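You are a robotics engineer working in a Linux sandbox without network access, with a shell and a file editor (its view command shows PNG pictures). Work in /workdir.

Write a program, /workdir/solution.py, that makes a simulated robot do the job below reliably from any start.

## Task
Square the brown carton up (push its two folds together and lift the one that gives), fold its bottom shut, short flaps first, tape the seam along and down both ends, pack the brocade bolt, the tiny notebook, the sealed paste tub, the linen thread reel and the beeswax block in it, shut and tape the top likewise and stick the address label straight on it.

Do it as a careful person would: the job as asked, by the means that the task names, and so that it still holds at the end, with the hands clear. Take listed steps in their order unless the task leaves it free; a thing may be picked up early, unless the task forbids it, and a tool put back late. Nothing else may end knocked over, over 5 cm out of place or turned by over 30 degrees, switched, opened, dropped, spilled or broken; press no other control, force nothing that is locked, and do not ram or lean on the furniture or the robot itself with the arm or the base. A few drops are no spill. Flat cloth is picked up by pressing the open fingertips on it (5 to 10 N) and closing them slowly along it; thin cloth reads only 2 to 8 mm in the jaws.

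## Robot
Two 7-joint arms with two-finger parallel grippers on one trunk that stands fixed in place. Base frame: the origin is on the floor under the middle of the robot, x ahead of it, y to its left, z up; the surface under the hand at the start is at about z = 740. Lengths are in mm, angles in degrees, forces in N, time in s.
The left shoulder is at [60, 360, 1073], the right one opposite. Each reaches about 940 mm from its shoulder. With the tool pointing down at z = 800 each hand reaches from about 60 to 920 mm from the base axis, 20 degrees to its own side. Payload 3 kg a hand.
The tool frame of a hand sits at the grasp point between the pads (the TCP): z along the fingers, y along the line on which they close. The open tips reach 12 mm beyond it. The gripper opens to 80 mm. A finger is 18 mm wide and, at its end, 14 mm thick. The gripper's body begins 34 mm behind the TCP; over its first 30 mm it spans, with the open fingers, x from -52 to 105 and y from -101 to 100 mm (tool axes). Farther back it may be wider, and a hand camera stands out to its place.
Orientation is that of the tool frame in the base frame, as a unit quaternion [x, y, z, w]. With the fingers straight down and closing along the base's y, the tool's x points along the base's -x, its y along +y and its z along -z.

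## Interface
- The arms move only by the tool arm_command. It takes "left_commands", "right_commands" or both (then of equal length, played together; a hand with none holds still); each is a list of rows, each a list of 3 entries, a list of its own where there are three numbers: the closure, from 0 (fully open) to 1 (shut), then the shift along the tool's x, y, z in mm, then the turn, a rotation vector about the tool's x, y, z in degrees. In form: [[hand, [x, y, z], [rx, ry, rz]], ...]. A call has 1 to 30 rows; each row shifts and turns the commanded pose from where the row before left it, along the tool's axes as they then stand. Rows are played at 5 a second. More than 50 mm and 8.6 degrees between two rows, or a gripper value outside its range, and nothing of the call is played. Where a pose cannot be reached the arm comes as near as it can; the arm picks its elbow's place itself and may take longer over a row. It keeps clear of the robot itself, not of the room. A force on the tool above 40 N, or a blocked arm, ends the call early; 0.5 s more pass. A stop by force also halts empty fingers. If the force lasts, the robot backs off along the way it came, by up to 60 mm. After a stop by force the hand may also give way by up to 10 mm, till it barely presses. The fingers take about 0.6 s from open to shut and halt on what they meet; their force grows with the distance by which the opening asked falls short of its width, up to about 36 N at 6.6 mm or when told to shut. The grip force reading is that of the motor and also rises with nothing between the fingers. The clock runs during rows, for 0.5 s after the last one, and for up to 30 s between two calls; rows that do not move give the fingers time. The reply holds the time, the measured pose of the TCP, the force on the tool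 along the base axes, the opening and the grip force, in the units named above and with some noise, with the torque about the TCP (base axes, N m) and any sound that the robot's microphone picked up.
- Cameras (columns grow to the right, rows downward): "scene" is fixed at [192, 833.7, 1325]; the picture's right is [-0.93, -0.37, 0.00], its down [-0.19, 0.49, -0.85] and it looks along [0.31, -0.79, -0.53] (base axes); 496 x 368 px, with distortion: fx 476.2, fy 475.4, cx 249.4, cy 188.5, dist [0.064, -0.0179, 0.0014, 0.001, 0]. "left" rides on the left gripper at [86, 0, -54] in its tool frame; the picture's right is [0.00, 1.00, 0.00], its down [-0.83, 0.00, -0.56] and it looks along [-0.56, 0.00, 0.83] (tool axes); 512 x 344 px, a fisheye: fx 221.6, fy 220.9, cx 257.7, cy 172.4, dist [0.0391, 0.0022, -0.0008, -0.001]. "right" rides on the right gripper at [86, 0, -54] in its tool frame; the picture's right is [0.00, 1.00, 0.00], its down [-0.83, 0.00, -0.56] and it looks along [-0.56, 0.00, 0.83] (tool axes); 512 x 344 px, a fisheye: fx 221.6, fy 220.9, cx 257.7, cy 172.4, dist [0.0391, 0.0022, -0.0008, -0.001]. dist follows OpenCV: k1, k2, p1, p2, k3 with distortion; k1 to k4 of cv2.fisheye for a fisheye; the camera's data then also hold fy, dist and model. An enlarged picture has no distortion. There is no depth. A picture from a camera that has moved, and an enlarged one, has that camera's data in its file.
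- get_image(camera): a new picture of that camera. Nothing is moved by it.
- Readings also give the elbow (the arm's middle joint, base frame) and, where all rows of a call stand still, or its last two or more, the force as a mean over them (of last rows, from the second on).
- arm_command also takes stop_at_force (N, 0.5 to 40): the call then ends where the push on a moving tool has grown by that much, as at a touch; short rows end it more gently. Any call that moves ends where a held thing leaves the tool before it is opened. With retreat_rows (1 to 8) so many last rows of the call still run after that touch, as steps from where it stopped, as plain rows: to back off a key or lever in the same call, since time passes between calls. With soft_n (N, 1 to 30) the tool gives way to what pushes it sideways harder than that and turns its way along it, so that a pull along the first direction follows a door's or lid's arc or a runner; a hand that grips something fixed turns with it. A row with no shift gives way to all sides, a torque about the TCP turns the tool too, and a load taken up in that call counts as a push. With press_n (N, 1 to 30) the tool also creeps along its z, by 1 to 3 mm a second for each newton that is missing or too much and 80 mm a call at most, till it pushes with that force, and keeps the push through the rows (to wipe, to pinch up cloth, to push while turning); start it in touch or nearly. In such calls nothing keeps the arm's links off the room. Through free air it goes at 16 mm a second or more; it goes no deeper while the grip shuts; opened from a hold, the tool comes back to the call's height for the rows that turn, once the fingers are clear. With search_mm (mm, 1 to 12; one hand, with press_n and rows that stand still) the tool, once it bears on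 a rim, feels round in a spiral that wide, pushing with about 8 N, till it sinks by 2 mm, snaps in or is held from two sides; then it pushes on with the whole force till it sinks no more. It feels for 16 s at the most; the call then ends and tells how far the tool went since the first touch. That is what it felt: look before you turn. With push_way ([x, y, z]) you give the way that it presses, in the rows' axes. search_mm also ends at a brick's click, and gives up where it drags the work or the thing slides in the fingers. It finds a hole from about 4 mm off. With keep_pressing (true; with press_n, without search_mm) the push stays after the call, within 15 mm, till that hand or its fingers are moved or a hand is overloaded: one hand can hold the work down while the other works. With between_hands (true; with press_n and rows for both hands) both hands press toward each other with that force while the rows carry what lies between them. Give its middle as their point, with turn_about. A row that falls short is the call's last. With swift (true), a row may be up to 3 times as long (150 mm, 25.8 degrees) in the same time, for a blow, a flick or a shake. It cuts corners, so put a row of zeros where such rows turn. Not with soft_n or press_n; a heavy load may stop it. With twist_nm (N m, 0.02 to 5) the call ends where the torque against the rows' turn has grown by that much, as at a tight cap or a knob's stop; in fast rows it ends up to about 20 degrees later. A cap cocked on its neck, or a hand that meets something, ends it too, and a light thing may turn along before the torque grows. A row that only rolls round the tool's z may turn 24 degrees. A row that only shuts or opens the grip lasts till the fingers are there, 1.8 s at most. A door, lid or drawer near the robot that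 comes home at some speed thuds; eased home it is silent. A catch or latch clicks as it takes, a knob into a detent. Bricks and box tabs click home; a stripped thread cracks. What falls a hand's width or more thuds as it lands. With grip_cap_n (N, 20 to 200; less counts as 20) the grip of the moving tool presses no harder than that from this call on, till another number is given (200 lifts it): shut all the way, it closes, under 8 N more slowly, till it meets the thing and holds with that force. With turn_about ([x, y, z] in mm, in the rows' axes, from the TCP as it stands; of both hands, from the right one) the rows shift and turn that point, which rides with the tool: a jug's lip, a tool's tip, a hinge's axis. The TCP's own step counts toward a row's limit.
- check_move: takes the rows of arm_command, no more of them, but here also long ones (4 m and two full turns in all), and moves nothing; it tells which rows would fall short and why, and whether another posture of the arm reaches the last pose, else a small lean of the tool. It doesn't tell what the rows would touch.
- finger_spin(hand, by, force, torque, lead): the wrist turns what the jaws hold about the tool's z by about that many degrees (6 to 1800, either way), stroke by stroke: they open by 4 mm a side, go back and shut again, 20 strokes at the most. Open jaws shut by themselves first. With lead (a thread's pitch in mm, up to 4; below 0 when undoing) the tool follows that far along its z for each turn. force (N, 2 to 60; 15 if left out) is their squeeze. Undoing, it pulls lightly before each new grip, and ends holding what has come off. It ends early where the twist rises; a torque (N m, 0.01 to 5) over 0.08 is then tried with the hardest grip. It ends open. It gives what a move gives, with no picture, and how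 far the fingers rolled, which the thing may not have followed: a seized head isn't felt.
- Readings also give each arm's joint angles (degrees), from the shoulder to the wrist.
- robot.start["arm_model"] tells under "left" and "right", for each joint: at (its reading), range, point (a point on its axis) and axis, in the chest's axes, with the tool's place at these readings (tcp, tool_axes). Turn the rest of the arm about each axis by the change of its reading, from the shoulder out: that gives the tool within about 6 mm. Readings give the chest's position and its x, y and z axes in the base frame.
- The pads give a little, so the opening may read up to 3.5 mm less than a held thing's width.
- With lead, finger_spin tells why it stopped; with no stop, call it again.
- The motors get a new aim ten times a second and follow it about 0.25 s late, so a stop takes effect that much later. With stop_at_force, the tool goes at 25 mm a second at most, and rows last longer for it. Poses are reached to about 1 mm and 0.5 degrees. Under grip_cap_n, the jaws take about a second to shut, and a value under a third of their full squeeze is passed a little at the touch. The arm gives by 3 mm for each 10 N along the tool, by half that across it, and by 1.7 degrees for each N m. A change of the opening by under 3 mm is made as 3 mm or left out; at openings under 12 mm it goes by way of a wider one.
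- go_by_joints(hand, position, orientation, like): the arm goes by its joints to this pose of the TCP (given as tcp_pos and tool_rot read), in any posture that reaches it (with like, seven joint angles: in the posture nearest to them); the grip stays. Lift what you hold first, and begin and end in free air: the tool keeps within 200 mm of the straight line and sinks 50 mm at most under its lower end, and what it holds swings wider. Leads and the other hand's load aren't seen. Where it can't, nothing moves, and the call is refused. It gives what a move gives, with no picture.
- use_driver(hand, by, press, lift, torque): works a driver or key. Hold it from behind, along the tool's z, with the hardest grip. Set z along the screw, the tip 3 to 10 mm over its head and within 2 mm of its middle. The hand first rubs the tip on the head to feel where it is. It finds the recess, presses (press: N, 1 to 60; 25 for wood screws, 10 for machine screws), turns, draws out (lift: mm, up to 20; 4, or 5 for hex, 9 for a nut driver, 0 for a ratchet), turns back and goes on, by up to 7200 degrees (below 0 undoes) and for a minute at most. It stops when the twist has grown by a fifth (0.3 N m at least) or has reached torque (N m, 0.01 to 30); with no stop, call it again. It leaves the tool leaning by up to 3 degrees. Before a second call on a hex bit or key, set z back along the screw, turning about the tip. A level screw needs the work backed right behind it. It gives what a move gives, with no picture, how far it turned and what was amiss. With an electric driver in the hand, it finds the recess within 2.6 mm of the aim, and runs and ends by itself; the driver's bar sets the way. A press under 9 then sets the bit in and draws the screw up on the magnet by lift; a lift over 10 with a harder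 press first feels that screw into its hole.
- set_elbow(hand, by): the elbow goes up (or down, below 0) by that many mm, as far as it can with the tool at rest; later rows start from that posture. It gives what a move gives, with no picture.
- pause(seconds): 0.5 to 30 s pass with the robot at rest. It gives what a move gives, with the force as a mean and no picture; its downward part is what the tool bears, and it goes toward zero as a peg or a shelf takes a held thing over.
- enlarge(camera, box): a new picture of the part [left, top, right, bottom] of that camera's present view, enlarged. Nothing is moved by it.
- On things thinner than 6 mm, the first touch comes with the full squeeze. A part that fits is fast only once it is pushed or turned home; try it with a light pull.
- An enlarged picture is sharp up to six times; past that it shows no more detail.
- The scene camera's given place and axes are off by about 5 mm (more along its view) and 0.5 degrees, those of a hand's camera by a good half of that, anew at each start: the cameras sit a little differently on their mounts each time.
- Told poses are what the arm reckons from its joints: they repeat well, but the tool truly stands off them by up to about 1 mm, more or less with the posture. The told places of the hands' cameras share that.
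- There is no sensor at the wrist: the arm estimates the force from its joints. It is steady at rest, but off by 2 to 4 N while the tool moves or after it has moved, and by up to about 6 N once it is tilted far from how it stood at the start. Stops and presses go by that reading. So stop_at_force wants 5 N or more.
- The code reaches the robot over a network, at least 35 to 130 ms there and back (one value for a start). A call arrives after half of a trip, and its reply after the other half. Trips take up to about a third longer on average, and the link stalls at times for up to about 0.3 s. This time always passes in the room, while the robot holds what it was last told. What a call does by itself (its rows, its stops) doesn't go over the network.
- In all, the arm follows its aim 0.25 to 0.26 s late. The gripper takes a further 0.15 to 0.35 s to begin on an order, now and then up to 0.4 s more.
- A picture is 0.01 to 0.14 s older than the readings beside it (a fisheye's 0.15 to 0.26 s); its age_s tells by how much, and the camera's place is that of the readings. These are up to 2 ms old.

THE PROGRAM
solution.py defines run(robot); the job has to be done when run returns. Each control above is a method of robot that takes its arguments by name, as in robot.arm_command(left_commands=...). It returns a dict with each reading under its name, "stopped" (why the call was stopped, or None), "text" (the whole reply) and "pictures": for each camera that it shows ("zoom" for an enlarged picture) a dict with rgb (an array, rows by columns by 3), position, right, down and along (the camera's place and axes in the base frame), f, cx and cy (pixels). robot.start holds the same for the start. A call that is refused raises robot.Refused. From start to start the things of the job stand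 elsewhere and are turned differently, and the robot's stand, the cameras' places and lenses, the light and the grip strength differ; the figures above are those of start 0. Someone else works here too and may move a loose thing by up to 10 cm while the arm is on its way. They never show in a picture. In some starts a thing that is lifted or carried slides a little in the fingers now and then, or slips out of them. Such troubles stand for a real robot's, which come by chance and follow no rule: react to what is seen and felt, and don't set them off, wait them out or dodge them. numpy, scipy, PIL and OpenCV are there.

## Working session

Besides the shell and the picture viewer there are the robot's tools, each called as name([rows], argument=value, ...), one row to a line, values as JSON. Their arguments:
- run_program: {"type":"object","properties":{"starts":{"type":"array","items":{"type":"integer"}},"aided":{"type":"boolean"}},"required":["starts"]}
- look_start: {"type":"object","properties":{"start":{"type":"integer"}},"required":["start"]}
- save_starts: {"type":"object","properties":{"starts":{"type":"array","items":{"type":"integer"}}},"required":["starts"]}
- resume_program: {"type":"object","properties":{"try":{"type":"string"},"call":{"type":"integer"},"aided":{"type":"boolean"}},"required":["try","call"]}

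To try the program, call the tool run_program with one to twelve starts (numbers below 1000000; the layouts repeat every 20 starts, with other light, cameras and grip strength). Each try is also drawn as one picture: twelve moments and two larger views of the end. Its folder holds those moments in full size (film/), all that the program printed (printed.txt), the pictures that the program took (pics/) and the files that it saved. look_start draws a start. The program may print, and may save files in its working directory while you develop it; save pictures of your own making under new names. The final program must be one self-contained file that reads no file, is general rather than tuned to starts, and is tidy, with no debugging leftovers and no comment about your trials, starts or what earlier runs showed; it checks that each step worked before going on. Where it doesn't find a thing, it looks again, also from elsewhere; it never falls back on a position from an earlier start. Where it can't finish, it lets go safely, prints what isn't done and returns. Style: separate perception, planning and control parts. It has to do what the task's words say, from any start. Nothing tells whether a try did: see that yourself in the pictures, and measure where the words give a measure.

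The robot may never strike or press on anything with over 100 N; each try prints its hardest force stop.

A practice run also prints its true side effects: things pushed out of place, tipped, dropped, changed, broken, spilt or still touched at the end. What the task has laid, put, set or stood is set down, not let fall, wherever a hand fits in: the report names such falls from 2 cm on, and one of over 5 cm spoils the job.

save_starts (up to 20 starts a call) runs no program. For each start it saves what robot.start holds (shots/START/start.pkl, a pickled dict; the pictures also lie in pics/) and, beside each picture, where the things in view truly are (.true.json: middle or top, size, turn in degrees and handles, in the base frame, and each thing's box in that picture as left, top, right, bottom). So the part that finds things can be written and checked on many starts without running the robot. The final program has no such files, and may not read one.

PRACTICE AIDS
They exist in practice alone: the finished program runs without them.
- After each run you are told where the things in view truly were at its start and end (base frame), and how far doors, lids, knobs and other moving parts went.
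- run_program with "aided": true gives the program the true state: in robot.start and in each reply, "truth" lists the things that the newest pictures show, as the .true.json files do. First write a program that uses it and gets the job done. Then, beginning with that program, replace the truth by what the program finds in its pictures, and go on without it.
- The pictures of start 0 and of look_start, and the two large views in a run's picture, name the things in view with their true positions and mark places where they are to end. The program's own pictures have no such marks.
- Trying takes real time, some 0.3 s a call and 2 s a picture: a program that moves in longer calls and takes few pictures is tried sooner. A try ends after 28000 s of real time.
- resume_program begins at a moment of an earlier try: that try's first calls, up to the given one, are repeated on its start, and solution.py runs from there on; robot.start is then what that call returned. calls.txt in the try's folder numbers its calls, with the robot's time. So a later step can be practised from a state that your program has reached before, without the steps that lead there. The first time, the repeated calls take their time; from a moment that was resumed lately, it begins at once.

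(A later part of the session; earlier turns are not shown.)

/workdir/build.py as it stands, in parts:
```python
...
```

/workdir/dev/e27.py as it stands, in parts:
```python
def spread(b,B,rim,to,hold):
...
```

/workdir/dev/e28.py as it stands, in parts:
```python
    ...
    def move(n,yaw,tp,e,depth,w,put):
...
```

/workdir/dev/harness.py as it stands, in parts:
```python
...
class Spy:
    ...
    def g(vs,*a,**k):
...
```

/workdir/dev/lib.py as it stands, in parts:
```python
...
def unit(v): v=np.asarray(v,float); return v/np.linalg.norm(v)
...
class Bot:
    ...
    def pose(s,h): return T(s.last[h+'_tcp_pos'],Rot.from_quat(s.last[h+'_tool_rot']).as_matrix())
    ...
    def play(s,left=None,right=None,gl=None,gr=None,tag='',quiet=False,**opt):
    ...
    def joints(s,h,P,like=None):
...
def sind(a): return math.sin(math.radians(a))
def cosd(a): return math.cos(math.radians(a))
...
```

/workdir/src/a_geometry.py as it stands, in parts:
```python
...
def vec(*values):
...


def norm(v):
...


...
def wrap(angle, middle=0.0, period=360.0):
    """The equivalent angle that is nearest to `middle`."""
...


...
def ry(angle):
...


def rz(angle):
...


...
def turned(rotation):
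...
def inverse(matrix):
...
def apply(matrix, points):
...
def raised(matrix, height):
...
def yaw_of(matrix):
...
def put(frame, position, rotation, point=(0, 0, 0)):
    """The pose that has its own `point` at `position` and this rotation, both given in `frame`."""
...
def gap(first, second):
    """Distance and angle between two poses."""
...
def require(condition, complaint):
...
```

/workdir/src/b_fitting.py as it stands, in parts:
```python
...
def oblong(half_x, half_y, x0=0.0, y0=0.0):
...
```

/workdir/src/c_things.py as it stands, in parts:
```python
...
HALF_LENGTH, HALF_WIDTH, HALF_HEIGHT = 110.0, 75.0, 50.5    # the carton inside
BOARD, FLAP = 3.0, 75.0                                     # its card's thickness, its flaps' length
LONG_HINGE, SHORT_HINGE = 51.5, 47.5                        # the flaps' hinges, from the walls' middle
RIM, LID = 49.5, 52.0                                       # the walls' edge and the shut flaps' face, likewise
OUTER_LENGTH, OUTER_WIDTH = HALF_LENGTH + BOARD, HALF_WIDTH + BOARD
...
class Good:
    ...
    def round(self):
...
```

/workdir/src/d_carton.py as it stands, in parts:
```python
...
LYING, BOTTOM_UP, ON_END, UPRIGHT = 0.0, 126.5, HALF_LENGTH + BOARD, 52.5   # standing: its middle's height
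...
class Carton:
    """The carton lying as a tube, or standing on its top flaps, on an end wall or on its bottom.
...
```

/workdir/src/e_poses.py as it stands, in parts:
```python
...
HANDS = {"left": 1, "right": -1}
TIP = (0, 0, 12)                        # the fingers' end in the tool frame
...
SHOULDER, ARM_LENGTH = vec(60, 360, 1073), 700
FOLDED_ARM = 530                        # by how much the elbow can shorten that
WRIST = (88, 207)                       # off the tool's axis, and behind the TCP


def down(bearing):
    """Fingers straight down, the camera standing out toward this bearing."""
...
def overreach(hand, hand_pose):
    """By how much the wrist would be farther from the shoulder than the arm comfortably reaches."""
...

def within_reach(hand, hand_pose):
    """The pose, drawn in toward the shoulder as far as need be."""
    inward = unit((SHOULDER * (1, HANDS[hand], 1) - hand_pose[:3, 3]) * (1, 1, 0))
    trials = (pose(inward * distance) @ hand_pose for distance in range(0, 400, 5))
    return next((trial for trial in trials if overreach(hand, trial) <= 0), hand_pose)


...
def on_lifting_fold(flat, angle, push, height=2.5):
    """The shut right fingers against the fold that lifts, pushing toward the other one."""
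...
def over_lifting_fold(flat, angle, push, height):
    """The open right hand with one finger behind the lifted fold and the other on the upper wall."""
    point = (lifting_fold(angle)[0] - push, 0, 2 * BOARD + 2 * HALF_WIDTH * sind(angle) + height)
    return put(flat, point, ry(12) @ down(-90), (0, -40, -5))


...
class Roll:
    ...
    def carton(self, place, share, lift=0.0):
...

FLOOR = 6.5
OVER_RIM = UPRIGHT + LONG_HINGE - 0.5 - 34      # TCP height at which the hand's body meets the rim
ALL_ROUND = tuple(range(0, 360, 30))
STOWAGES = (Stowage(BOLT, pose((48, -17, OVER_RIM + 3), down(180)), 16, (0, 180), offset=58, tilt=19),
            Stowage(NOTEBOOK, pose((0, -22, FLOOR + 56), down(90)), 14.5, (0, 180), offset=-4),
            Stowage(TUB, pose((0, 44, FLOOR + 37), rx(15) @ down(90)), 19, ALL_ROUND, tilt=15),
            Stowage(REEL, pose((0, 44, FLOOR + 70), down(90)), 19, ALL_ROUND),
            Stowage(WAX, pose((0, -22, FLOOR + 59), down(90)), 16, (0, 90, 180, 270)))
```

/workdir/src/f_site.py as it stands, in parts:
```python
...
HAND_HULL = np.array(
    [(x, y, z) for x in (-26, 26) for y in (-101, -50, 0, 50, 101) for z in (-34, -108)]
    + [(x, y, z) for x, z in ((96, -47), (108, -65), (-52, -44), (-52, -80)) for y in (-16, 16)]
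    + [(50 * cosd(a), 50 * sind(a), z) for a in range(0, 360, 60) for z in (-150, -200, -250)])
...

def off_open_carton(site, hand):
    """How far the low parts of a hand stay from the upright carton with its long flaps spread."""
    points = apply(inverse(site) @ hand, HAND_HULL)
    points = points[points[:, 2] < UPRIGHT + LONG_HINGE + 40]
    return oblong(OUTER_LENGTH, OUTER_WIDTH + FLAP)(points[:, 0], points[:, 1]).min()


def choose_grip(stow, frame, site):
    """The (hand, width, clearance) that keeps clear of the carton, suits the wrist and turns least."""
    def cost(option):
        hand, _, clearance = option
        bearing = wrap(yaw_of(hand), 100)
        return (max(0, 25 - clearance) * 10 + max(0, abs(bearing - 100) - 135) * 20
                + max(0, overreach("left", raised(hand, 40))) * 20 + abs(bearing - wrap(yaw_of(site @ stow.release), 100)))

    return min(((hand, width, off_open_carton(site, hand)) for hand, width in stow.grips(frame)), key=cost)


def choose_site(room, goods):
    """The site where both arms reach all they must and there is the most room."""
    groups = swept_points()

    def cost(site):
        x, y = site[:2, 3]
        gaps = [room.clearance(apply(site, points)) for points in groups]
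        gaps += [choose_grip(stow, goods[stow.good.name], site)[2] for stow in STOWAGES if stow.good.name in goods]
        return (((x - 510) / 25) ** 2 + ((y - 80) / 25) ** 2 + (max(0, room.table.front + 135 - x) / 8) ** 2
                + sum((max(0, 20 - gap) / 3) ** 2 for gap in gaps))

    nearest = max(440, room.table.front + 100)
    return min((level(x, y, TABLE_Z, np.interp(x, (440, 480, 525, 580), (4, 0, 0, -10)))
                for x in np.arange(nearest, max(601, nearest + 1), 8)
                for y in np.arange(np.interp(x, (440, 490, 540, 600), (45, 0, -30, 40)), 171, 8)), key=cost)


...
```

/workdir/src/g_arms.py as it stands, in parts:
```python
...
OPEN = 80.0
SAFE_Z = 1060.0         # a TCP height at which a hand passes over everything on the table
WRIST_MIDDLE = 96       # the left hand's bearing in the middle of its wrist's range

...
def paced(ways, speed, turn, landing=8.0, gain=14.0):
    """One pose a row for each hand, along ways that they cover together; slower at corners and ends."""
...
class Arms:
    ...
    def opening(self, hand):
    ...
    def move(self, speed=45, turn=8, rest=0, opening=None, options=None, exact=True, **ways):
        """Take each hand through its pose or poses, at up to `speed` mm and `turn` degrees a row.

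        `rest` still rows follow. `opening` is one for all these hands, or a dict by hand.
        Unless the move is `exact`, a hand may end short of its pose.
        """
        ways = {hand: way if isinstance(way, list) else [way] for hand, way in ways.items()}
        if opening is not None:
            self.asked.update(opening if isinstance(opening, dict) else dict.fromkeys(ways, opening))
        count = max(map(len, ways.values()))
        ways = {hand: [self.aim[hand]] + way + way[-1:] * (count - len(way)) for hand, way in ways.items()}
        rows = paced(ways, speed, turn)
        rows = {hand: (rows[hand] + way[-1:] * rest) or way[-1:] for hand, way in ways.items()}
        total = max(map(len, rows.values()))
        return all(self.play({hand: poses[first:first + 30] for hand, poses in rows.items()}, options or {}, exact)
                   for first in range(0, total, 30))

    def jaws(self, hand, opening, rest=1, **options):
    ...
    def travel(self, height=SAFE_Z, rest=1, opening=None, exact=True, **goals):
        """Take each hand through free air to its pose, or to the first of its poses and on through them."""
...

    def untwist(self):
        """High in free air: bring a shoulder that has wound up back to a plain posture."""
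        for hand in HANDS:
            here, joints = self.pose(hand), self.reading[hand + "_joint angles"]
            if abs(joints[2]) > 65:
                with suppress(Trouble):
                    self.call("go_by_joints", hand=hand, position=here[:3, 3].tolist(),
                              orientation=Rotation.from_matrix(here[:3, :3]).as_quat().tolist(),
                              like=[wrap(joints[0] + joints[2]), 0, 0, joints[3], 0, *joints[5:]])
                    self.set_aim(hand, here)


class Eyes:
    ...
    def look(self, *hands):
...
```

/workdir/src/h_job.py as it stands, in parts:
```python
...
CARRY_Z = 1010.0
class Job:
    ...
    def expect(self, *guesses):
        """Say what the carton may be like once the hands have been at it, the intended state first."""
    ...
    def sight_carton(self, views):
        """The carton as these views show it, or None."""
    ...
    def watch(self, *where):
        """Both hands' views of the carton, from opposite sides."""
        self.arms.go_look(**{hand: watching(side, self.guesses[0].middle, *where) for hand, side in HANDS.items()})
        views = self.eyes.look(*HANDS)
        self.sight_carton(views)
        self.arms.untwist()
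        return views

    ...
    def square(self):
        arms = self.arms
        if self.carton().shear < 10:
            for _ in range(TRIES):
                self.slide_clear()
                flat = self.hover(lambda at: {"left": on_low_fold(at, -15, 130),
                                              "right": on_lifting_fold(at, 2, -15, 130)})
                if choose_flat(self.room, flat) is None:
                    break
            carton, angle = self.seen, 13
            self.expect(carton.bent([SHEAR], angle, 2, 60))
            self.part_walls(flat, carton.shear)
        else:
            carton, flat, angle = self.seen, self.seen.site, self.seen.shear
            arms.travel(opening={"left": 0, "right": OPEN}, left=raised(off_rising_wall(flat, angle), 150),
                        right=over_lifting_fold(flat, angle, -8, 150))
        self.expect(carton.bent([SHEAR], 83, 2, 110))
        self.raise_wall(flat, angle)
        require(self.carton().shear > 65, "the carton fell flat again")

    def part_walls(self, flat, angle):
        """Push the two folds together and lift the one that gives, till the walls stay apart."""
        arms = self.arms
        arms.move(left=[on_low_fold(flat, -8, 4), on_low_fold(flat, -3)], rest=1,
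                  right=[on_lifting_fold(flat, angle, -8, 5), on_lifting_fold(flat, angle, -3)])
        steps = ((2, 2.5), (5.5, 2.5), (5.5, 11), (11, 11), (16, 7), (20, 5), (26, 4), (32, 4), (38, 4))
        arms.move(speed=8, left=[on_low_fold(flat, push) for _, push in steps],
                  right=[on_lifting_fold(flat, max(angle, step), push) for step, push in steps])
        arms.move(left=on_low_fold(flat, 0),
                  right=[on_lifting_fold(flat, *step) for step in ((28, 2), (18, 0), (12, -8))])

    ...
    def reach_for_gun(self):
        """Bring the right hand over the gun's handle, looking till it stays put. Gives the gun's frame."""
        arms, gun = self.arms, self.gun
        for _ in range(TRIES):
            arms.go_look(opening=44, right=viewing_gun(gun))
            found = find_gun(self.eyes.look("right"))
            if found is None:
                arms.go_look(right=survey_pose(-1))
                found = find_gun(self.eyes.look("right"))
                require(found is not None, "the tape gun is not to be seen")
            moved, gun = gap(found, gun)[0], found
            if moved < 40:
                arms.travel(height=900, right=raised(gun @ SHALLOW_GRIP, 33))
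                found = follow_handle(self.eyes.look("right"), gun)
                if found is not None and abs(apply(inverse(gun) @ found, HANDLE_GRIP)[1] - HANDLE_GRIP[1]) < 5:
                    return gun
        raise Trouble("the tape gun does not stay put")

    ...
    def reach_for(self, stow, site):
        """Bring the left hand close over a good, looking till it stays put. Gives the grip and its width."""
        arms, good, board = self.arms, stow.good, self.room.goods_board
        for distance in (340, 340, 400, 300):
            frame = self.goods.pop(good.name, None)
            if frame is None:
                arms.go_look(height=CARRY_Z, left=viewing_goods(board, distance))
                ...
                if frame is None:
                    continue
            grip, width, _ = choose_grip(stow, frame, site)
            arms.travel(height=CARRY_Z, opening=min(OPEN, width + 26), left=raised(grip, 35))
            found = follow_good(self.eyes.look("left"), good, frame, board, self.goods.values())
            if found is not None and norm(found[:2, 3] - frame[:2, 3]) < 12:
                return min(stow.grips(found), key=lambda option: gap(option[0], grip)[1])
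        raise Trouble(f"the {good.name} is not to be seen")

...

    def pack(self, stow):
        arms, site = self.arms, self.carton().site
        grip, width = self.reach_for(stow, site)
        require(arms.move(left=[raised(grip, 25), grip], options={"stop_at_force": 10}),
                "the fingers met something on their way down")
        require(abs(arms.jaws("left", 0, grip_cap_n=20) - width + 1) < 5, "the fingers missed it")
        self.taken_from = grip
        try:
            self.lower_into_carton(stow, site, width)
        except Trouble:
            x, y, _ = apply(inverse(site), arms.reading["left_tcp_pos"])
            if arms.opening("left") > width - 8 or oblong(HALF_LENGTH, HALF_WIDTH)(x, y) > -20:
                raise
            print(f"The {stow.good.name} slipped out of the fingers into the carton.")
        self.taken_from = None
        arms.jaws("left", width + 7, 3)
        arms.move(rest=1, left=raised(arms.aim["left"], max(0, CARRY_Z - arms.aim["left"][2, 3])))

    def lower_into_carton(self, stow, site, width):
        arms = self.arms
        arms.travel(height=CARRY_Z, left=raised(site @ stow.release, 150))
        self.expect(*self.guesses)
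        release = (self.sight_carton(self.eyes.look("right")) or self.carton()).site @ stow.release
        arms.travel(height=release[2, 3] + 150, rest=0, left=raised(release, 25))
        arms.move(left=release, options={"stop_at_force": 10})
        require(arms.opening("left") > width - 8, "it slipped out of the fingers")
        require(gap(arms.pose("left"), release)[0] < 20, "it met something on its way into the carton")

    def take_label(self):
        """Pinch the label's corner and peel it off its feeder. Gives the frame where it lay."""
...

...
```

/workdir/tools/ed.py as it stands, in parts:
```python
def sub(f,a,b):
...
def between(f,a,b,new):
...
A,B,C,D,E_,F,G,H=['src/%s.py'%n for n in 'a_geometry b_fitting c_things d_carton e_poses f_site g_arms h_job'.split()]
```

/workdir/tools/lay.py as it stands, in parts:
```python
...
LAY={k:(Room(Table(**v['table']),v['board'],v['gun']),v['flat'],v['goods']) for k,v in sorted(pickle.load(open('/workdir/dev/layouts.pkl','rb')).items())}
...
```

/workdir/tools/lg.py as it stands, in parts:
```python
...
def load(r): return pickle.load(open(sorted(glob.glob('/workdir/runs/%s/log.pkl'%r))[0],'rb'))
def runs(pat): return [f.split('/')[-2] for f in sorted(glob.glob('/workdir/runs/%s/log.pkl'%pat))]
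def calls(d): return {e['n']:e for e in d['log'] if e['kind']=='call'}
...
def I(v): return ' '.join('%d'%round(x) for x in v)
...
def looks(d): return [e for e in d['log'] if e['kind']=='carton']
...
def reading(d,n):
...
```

```bash
cd /workdir && cat tools/slides.py; python3 tools/slides.py '056*' '062*' '063*' '065*' | cut -c1-200; cat runs/063_start5/printed.txt runs/063_start15/printed.txt | grep -v "carton off" | cut -c1-150; sed -n '/^@dataclass(frozen=True)$/,$p' src/c_things.py | sed -n 1,150p
```

```text
exec(open('/workdir/tools/lg.py').read())
for r in [x for p in sys.argv[1:] for x in runs(p)]:
    d=load(r); C=calls(d); o=''
    for n,e in C.items():
        if e['opts'].get('grip_cap_n'):
            ts=[t for t in C[n-2]['truth'] if 'centre' in t and 'tilt' in t and any(k in t['name'] for k in('bolt','notebook','tub','reel','wax'))]
            if not ts: continue
            t=min(ts,key=lambda t:norm(vec(*t['centre'])-e['r']['left_tcp_pos'])); a=apply(inverse(P(e['r'],'left')),t['centre'])
            k=next((k for k in range(n+1,n+5) if k in C and C[k]['name']=='get_image'),None)
            u=[u for u in C[k]['truth'] if u['name']==t['name']] if k else []
            if C[n+1]['r']['stopped']: o+=' %s LOST'%t['name'].split()[-1][:4]
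            elif u: b=apply(inverse(P(reading(d,k),'left')),u[0]['centre']); o+=' %s(%s)'%(t['name'].split()[-1][:4],I(b-a))
    if o: print(r,o)
056_start1  bolt(0 0 0) note(0 -1 0) tub(-1 -2 0) bloc(0 1 3) reel(0 -2 0)
056_start12  bolt(-1 1 -1) note(0 -1 0) tub(0 1 0) bloc(-1 0 0) reel(0 -1 0)
056_start14  bolt(-1 1 0) note(0 1 0) tub(1 0 0) bloc(0 0 0) reel(-1 0 0)
056_start7  bolt(0 1 0) note(-1 1 0) tub(0 0 0) bloc(0 1 0) reel(0 -1 0)
062_start13  bolt(0 1 0) note(-1 0 0) tub(0 -1 0) bloc(-1 -2 0) reel(-1 2 0)
062_start16  bolt(1 0 0) note(-1 -1 0) tub(0 0 1) bloc(0 -1 0) reel(0 0 0)
062_start4  bolt(-1 0 3) note(0 1 0) tub(0 0 0) bloc(0 0 0) reel(0 0 -1)
063_start10  bolt(0 0 0) note(-1 0 0) tub(0 0 0) bloc(0 1 -1) reel(0 0 0)
063_start15  bolt(0 1 0) note LOST note LOST
063_start16  bolt(0 -1 0) note(0 -1 0) tub(0 -1 0) bloc(0 -1 0) reel(0 -1 0)
063_start17  bolt(0 0 0) note(-1 1 0) tub(0 0 0) bloc(0 -1 1) reel(1 1 1)
063_start18  bolt(0 2 0) note(0 -1 0) tub(0 -1 0) bloc(0 -1 1) reel(-1 0 0)
063_start19  bolt(-1 0 0) note(-1 1 0) tub(0 0 0) bloc(1 0 2) reel(1 -1 0)
063_start2  bolt(1 0 0) note(-1 0 0) tub(0 0 0) bloc(0 0 5) reel(-1 1 0)
063_start5  bolt(0 1 0) note LOST tub(0 1 -1) bloc(0 0 0) reel(1 0 -1)
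063_start6  bolt(0 0 -1) note(0 -1 0) tub(-1 1 -1) bloc(0 1 0) reel(0 1 0)
065_start200  bolt(0 1 0) note(-1 -2 0) tub(1 0 0) reel(0 0 0) bloc(0 0 0)
065_start201  bolt(-1 1 0) note(1 1 0) tub(0 1 0) reel(-1 0 0) bloc(0 1 0)
065_start203  bolt(1 0 0) note(0 -3 0) tub(1 0 0) reel(0 -1 -1) bloc(0 -1 -1)
065_start207  bolt(-1 1 -1) note(1 0 -1) tub(0 1 0) reel(0 -1 -1) bloc(-1 1 0)
065_start208  bolt(0 1 1) note(1 0 0) tub(0 -1 -1) reel(0 0 0) bloc(0 0 0)
065_start211  bolt(1 -1 0) note(0 0 0) tub(0 0 1) reel(0 0 0) bloc(1 0 0)
The tiny notebook slipped out of the fingers into the carton.
Trouble while trying to tape its top: the flaps do not lie as they should under the left hand
   (call 221)
Trouble while trying to tape its top: the flaps do not lie as they should under the left hand
   (call 244)
Trouble while trying to tape its top: the flaps do not lie as they should under the left hand
   (call 266)
FAILED step 15 tape its top
clock 688 real 1123
Trouble while trying to square the carton up: stopped in row 10 (left hand): the force on the tool passed its limit at 40 N (the readings are from aft
   (call 34)
Trouble while trying to pack the tiny notebook: stopped in row 14 (left hand): the held thing left the tool; the commanded pose is now the measured on
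   (call 174)
Trouble while trying to pack the tiny notebook: stopped in row 13 (left hand): the held thing left the tool; the commanded pose is now the measured on
   (call 184)
  #189 tiny notebook off [1 5 6 0]
  #191 tiny notebook off None
Trouble while trying to pack the tiny notebook: the fingers met something on their way down
   (call 192)
FAILED step 10 pack the tiny notebook
clock 468 real 775
@dataclass(frozen=True)
class Good:
    name: str
    size: tuple         # along its x (the longer side), y and z, as it lies
    shape: Prism        # the part of it that has a clear outline from above
    look: object        # colours -> values that are about 1 on this good's top and 0 around it
    least: float        # the merit below which a match is taken for something else
    pattern: float = 13     # half the width of the marks on its top that `look` leaves out
    band: float = 0         # half the width of a paper band around its middle

    @property
    def round(self):
        return self.size[0] == self.size[1]

    def outline(self, x, y):
        length, width, _ = self.size
        distance = disc(length / 2)(x, y) if self.round else oblong(length / 2, width / 2)(x, y)
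        return np.maximum(distance, self.band - np.abs(x)) if self.band else distance

    def fit(self, views, frame):
        """Its frame, fitted from this one, and the share of its outline that the views bear out."""
        spread = (0.5 if self.band else 6, 6, 0, 0 if self.round else 8)
        found = fit(views, lambda v: [(self.shape, frame @ level(*v))], np.zeros(4), spread, (5, 4, 3, 2, 2))
        return frame @ level(*found.values), found.support


def bolt_like(rgb):
    return np.clip(-np.log(rgb[..., 2] / 100 + 0.05) - 0.4, 0, 1) * (brownness(rgb) > -0.03)


def notebook_like(rgb):
    return np.clip(-brownness(rgb) / 0.12 - 0.2, 0, 1)


def tub_like(rgb):
    return np.clip(np.log(rgb[..., 1] / 100 + 0.1), -0.3, 0.8) * (brownness(rgb) < 0.11) + np.clip(
        (greenness(rgb) - 0.08) * 10, 0, 1)


def reel_like(rgb):
    return np.clip(np.log(rgb[..., 0] / 100 + 0.1) + 1, 0, 2) * likeness(rgb, -0.09, 0.21, 0.1, 0.11)


def wax_like(rgb):
    return np.clip((brownness(rgb) - 0.25) * 10, 0, 1) * (greenness(rgb) > -0.22)


BOLT = Good("brocade bolt", (150, 46, 24), block(-74, 74, -22.5, 22.5, -4, 5, 4.0), bolt_like, 0.14, 9, 10.5)
NOTEBOOK = Good("tiny notebook", (78, 54, 18), block(-38.5, 38.5, -26.5, 26.5, -9, 9, 4.0), notebook_like, 0.35)
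TUB = Good("sealed paste tub", (48, 48, 38), drum(19.5, 18.5, 19, 3.0), tub_like, 0.3)
REEL = Good("linen thread reel", (36, 36, 38), drum(18, 17.5, 19, 3.0), reel_like, 0.37, 0)
WAX = Good("beeswax block", (50, 34, 20), block(-24.5, 24.5, -16.5, 16.5, 9, 9.5, 4.0), wax_like, 0.35)


def find_good(views, good, middle, reach, others=()):
    """The frame at the middle of a good that lies within `reach` of `middle`, or None."""
    length, width, height = good.size
    views = [view.evened(vec(*middle, BOARD_Z)) for view in views]
    top = TopView(views, BOARD_Z + height, middle, reach, 2.0)
    yaws = [0] if good.round else np.arange(-90, 90, 4)
    feature = top.morph(good.look(top.rgb) * top.seen, cv2.MORPH_CLOSE, good.pattern)
    feature = top.morph(feature, cv2.MORPH_TOPHAT, width / 2 + 12)
    best, merit = None, good.least
    for x, y, yaw, score in top.scan(feature, good.outline, math.hypot(length, width) / 2, yaws, 7, 5):
        if score > 0.25 and all(norm(other[:2, 3] - (x, y)) > 28 for other in others):
            frame, support = good.fit(views, level(x, y, BOARD_Z + height / 2, yaw))
            if score * support ** 2 > merit:
                best, merit = frame, score * support ** 2
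    return best


def follow_good(views, good, frame, board, others):
    """The frame of a good from a close view over where it was last seen, or None."""
    found = find_good(views, good, frame[:2, 3], (120, 120), others)
    frame = frame if found is None else found
    x, y, _ = apply(inverse(board), frame[:3, 3])
    floor = BOARD_Z if oblong(*GOODS_BOARD_HALF)(x, y) < 0 else TABLE_Z
    frame = level(*frame[:2, 3], floor + good.size[2] / 2, yaw_of(frame))
    frame, support = good.fit([view.evened(frame[:3, 3]) for view in views], frame)
    return frame if found is not None or support > 0.65 else None


def find_goods(views, board):
    """The frames of the goods on and around their board, by name; the plainest are looked for first."""
    frames = {}
    for good in (NOTEBOOK, WAX, TUB, BOLT, REEL):
        frame = find_good(views, good, board[:2, 3], (250, 250), frames.values())
        if frame is not None:
            frames[good.name] = frame
    return frames


@dataclass
class Table:
    front: float        # x of its front edge
    across: np.ndarray  # values of y, and for each the x at which the leaflet or the wall begins
    back: np.ndarray

    def open_to(self, y):
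        return np.interp(y, self.across, self.back)


def find_table(views):
    top = TopView(views, TABLE_Z, (700, 0), (540, 480))
    green = top.morph(top.seen & (greenness(top.rgb) > 0.027), cv2.MORPH_OPEN, 10) > 0
    if green.any(0).mean() < 0.6:
        return None
    x, y = top.points[:, 0, 0], top.points[0, :, 1]
    front = float(np.percentile(x[green.argmax(0)][green.any(0)], 30))
    back = np.where(green, x[:, None], 0).max(0)
    back = np.where(back > front + 380, back, x[-1])
    return Table(front, y, minimum_filter1d(median_filter(back, 15), 15))


GOODS_BOARD_HALF = (170.0, 110.0)


def find_goods_board(views):
    """The frame on top of the goods' board, with x along its length, or None."""
    top = TopView(views, BOARD_Z, (650, 350), (420, 360), 4.0)
    wood = np.clip((0.02 - greenness(top.rgb)) * 14, 0, 1) * (1 - card_like(top.rgb))
    x, y, yaw, score = top.scan(wood, oblong(*GOODS_BOARD_HALF), 205, np.arange(-90, 90, 3), 12)[0]
    half_x, half_y = GOODS_BOARD_HALF
    found = fit(views, lambda v: [(block(-half_x, half_x, -half_y, half_y, -6, 0), level(*v))],
                (x, y, BOARD_Z, yaw), (10, 10, 0, 5), (5, 3, 2), brown=True)
    return level(*found.values) if score > 0.25 else None
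```

```bash
cd /workdir && cat > /tmp/t1.py <<'E'
exec(open('/workdir/tools/ed.py').read())
# squaring
sub(H,'if self.carton().shear < 10:','if self.carton().shear < 7:')
sub(H,'self.part_walls(flat, carton.shear)','self.part_walls(flat)')
sub(H,'def part_walls(self, flat, angle):','def part_walls(self, flat):')
sub(H,'right=[on_lifting_fold(flat, angle, -8, 5), on_lifting_fold(flat, angle, -3)])','right=[on_lifting_fold(flat, 2, -8, 5), on_lifting_fold(flat, 2, -3)])')
sub(H,'right=[on_lifting_fold(flat, max(angle, step), push) for step, push in steps])','right=[on_lifting_fold(flat, *step) for step in steps])')
sub(E_,'''    return put(flat, point, ry(12) @ down(-90), (0, -40, -5))
''','''    lean = np.interp(angle, (30, 55, 80, 100), (12, 20, 20, 12))
    return put(flat, point, ry(lean) @ down(-90), (0, -40, 12 - 80 * sind(lean) / cosd(lean)))
''')
# moves
sub(G,'''        total = max(map(len, rows.values()))
        return all(self.play({hand: poses[first:first + 30] for hand, poses in rows.items()}, options or {}, exact)
                   for first in range(0, total, 30))
''','''        while any(rows.values()):
            if not self.play({hand: poses[:30] for hand, poses in rows.items()}, options or {}, exact):
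                return False
            rows = {hand: poses[30:] for hand, poses in rows.items()}
            if any(poses and np.any(gap(self.aim[hand], poses[0]) > LONGEST_ROW) for hand, poses in rows.items()):
                bridge = paced({hand: [self.aim[hand], poses[0]] for hand, poses in rows.items()}, speed, turn)
                rows = {hand: bridge[hand] + poses[1:] for hand, poses in rows.items()}
        return True
''')
sub(G,'''WRIST_MIDDLE = 96 ''','''LONGEST_ROW = vec(49, 8.5)
WRIST_MIDDLE = 96 ''')
sub(G,'''    def untwist(self):
        """High in free air: bring a shoulder that has wound up back to a plain posture."""
        for hand in HANDS:''','''    def untwist(self, *hands):
        """High in free air: bring a shoulder that has wound up back to a plain posture."""
        for hand in hands:''')
sub(G,'abs(joints[2]) > 65','abs(joints[2]) > 45')
sub(H,'self.arms.untwist()','self.arms.untwist(*HANDS)')
sub(H,'''            moved, gun = gap(found, gun)[0], found
''','''            arms.untwist("right")
            moved, gun = gap(found, gun)[0], found
''')
# grips
between(E_,'@dataclass(frozen=True)\nclass Stowage:','FLOOR = 6.5','''@dataclass(frozen=True)
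class Grip:
    hand: np.ndarray        # the left hand on the good
    width: float            # of the good between the fingers
    release: np.ndarray     # the hand in the site's frame, when the good is in its place


@dataclass(frozen=True)
class Stowage:
    good: Good
    release: np.ndarray     # as a Grip's, for the first of the tilts
    depth: float            # of the fingertips below the good's top
    turns: tuple            # the turns of the grip about the good that will do
    offset: float = 0.0     # of the grip from the good's middle
    tilts: tuple = (0,)

    def grips(self, frame):
        """The ways to take the good that lies at `frame`."""
        point = (self.offset, 0, self.good.size[2] / 2 + TIP[2] - self.depth)
        return [Grip(frame @ turned(rz(turn)) @ pose(point, ry(tilt) @ down(180)),
                     self.good.size[0 if turn % 180 == 90 else 1],
                     raised(self.release @ turned(ry(tilt - self.tilts[0])), (self.tilts[0] - tilt) / 2.5))
                for turn in self.turns for tilt in self.tilts]


''')
sub(E_,'offset=58, tilt=19)','offset=58, tilts=(19, 10, 0))')
sub(E_,'ALL_ROUND, tilt=15)','ALL_ROUND, tilts=(15,))')
sub(E_,'''def within_reach(hand, hand_pose):''','''def left_wrist_axis(hand_pose):
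    """Points on the axis of the left wrist's cross joint, which stands out to one side of the forearm."""
    inward = unit(apply(inverse(hand_pose), SHOULDER) * (1, 1, 0))
    centre = WRIST[0] * inward - (0, 0, WRIST[1])
    return apply(hand_pose, centre + np.outer((0, 45, 90), np.cross(inward, (0, 0, 1))))


def within_reach(hand, hand_pose):''')
between(F,'def off_open_carton','def choose_site','''def off_open_carton(site, hand):
    """How far the left hand and wrist stay from the upright carton with its long flaps spread."""
    points = apply(inverse(site) @ hand, HAND_HULL)
    x, y, _ = points[points[:, 2] < UPRIGHT + LONG_HINGE + 40].T
    beyond = np.abs(apply(inverse(site), left_wrist_axis(hand))) - (OUTER_LENGTH, HALF_WIDTH, UPRIGHT + RIM + FLAP)
    wrist = np.linalg.norm(np.maximum(beyond, (-np.inf, 0, 0)), axis=1).min() - WRIST_RADIUS
    return min(oblong(OUTER_LENGTH, OUTER_WIDTH + FLAP)(x, y).min(), 20 + wrist)


def choose_grip(stow, frame, site):
    """The grip that keeps clear of the carton, suits the wrist and turns least."""
    def cost(grip):
        bearing = wrap(yaw_of(grip.hand), 100)
        return (max(0, 25 - off_open_carton(site, grip.hand)) * 10 + max(0, abs(bearing - 100) - 135) * 20
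                + max(0, overreach("left", raised(grip.hand, 40))) * 20 + gap(grip.release, stow.release)[1] * 3
                + abs(bearing - wrap(yaw_of(site @ grip.release), 100)))

    return min(stow.grips(frame), key=cost)


''')
sub(F,'''        gaps += [choose_grip(stow, goods[stow.good.name], site)[2] for stow in STOWAGES if stow.good.name in goods]
''','''        gaps += [off_open_carton(site, choose_grip(stow, goods[stow.good.name], site).hand)
                 for stow in STOWAGES if stow.good.name in goods]
''')
sub(E_,'''WRIST = (88, 207)                       # off the tool's axis, and behind the TCP
''','''WRIST = (88, 207)                       # off the tool's axis, and behind the TCP
WRIST_RADIUS = 52
''')
sub(H,'''            grip, width, _ = choose_grip(stow, frame, site)
            arms.travel(height=CARRY_Z, opening=min(OPEN, width + 26), left=raised(grip, 35))
''','''            grip = choose_grip(stow, frame, site)
            arms.travel(height=CARRY_Z, opening=min(OPEN, grip.width + 26), left=raised(grip.hand, 35))
''')
sub(H,'key=lambda option: gap(option[0], grip)[1])','key=lambda option: gap(option.hand, grip.hand)[1])')
sub(H,'Gives the grip and its width."""','Gives the grip."""')
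between(H,'    def pack(self, stow):','    def take_label','''    def pack(self, stow):
        arms, site = self.arms, self.carton().site
        grip = self.reach_for(stow, site)
        require(arms.move(left=[raised(grip.hand, 25), grip.hand], options={"stop_at_force": 10}),
                "the fingers met something on their way down")
        require(abs(arms.jaws("left", 0, grip_cap_n=20) - grip.width + 1) < 5, "the fingers missed it")
        self.taken_from = grip.hand
        try:
            self.lower_into_carton(grip, site)
        except Trouble:
            x, y, _ = apply(inverse(site), arms.reading["left_tcp_pos"])
            if arms.opening("left") > grip.width - 8 or oblong(HALF_LENGTH, HALF_WIDTH)(x, y) > -20:
                raise
            print(f"The {stow.good.name} slipped out of the fingers into the carton.")
        self.taken_from = None
        arms.jaws("left", grip.width + 7, 3)
        arms.move(rest=1, left=raised(arms.aim["left"], max(0, CARRY_Z - arms.aim["left"][2, 3])))

    def lower_into_carton(self, grip, site):
        arms = self.arms
        arms.travel(height=CARRY_Z, left=raised(site @ grip.release, 150))
        self.expect(*self.guesses)
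        release = (self.sight_carton(self.eyes.look("right")) or self.carton()).site @ grip.release
        arms.travel(height=release[2, 3] + 150, rest=0, left=raised(release, 25))
        arms.move(left=release, options={"stop_at_force": 10})
        require(arms.opening("left") > grip.width - 8, "it slipped out of the fingers")
        require(gap(arms.pose("left"), release)[0] < 20, "it met something on its way into the carton")

''')
E
cat tools/ed.py; python3 /tmp/t1.py; cat > /tmp/t2.py <<'E'
exec(open('/workdir/tools/lg.py').read()); exec(open('/workdir/tools/lay.py').read())
def wr(site,hand):
    beyond = np.abs(apply(inverse(site), left_wrist_axis(hand))) - (OUTER_LENGTH, HALF_WIDTH, UPRIGHT + RIM + FLAP)
    return np.linalg.norm(np.maximum(beyond, (-np.inf, 0, 0)), axis=1).min() - WRIST_RADIUS
for r in runs('065*')+runs('056*'):
    d=load(r); c=calls(d); o=[]
    for n,e in c.items():
        if e['opts'].get('stop_at_force')==10 and 'aim' in e:
            L=[l for l in looks(d) if l['n']<=n][-1]; o.append(wr(Carton(**L['got']).site,e['aim']['left']))
    if o: print(r,I(o))
d=load('065_start212'); print(left_wrist_axis(calls(d)[154]['aim']['left']))
for k,(room,flat,goods) in LAY.items():
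    t=time.time(); site=choose_site(room,goods); gs=[choose_grip(s,goods[s.good.name],site) for s in STOWAGES]
    print(k,I(site[:2,3]),'tilt',19-round(gap(gs[0].release,STOWAGES[0].release)[1]),I([wr(site,g.hand) for g in gs]),'|',I([off_open_carton(site,g.hand) for g in gs]),'rel',I([wr(site,site@g.release) for g in gs]),'%.1fs'%(time.time()-t))
E
python3 /tmp/t2.py
```

```text
def sub(f,a,b):
    f='/workdir/'+f; s=open(f).read(); assert s.count(a)==1,(f,a,s.count(a)); open(f,'w').write(s.replace(a,b))
def between(f,a,b,new):
    f='/workdir/'+f; s=open(f).read(); assert s.count(a)==1,(f,a,s.count(a)); i=s.index(a); j=s.index(b,i+1) if b else len(s); open(f,'w').write(s[:i]+new+s[j:])
A,B,C,D,E_,F,G,H=['src/%s.py'%n for n in 'a_geometry b_fitting c_things d_carton e_poses f_site g_arms h_job'.split()]
065_start200 230 57 116 41 84 13 54 55 111 44
065_start201 151 58 267 41 126 8 89 55 120 44
065_start203 268 58 141 41 69 9 94 55 163 44
065_start207 223 57 108 41 99 11 92 55 158 44
065_start208 185 58 82 41 79 9 93 55 151 44
065_start211 203 60 103 41 100 4 115 55 203 44
065_start212 -19 -19 -19
056_start1 150 58 260 50 175 8 134 52 88 60
056_start12 -11 56 55 50 83 17 166 52 190 60
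056_start14 138 57 259 50 148 10 117 52 122 60
056_start7 217 57 106 50 94 11 152 52 84 60
[[583.9 200.1 975.7]
 [569.1 159.5 962.9]
 [554.4 119.  950.1]]
0 464 23 tilt 19 228 112 88 57 114 | 158 100 44 13 83 rel 57 41 14 55 44 4.2s
1 532 31 tilt 19 145 262 123 86 130 | 160 282 143 75 100 rel 57 41 10 55 44 2.4s
2 497 92 tilt 19 160 177 145 246 159 | 119 137 165 236 133 rel 58 41 9 55 44 3.3s
3 440 133 tilt 19 266 138 65 102 169 | 187 136 85 69 152 rel 57 41 11 55 44 3.6s
4 504 -8 tilt 19 215 109 48 40 95 | 140 69 15 -26 34 rel 57 41 13 55 44 3.6s
5 532 87 tilt 0 226 152 59 116 170 | 178 161 79 72 161 rel 11 41 7 55 44 2.3s
6 481 56 tilt 19 137 228 102 93 121 | 150 238 122 50 107 rel 57 41 11 55 44 3.4s
7 524 4 tilt 19 222 105 96 87 158 | 149 92 65 62 156 rel 57 41 12 55 44 2.3s
8 508 45 tilt 19 182 79 87 87 158 | 121 44 58 74 165 rel 57 41 11 55 44 2.4s
9 602 48 tilt 19 159 43 83 228 152 | 65 25 103 230 164 rel 61 41 1 55 44 0.2s
10 440 61 tilt 10 122 176 143 140 93 | 22 146 148 143 58 rel 32 41 15 55 44 4.2s
11 532 103 tilt 10 205 107 101 128 213 | 160 76 109 135 225 rel 33 41 6 55 44 2.4s
12 440 45 tilt 10 -4 69 98 192 160 | 16 0 65 188 168 rel 32 41 16 55 44 3.5s
13 440 77 tilt 19 28 104 142 248 207 | 34 63 145 268 227 rel 57 41 14 55 44 3.6s
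14 532 -9 tilt 19 131 255 139 117 116 | 151 274 150 65 105 rel 57 41 11 55 44 2.4s
15 497 36 tilt 19 137 170 163 200 120 | 64 140 181 215 116 rel 57 41 11 55 44 3.3s
16 516 72 tilt 19 95 133 78 174 89 | 65 73 98 162 92 rel 58 41 9 55 44 2.3s
17 505 -9 tilt 19 96 166 130 171 85 | 21 113 144 168 85 rel 57 41 13 55 44 3.2s
18 480 81 tilt 19 113 244 154 188 102 | 81 215 174 185 106 rel 57 41 10 55 44 3.6s
19 456 95 tilt 19 128 37 85 89 165 | 82 22 35 82 165 rel 57 41 11 55 44 4.0s
```

```bash
cd /workdir && cat > /tmp/t1.py <<'E'
exec(open('/workdir/tools/ed.py').read())
sub(F,'20 + wrist)','25 + 3 * wrist)')
sub(F,'gap(grip.release, stow.release)[1] * 3','gap(grip.release, stow.release)[1] * 10')
E
python3 /tmp/t1.py; python3 /tmp/t2.py | grep -E "tilt (0|10) "; python3 tools/dry20.py 2>&1 | grep -v ': $'; ./build.py nocheat
```

```text
11 532 103 tilt 10 205 107 101 128 213 | 160 76 109 135 225 rel 33 41 6 55 44 2.4s
12 440 45 tilt 10 -4 69 98 192 160 | 14 0 65 188 168 rel 32 41 16 55 44 3.8s
2: [2 hull -1 r 539 -50 882] 
4: [7 hull -1 l 548 99 817] 
9: [5 reach 20 r 680 -289 1045] [7 hull -3 l 664 146 817] [15 reach 19 r 682 -289 1030] 
12: [7 hull -1 l 476 155 817] 
```

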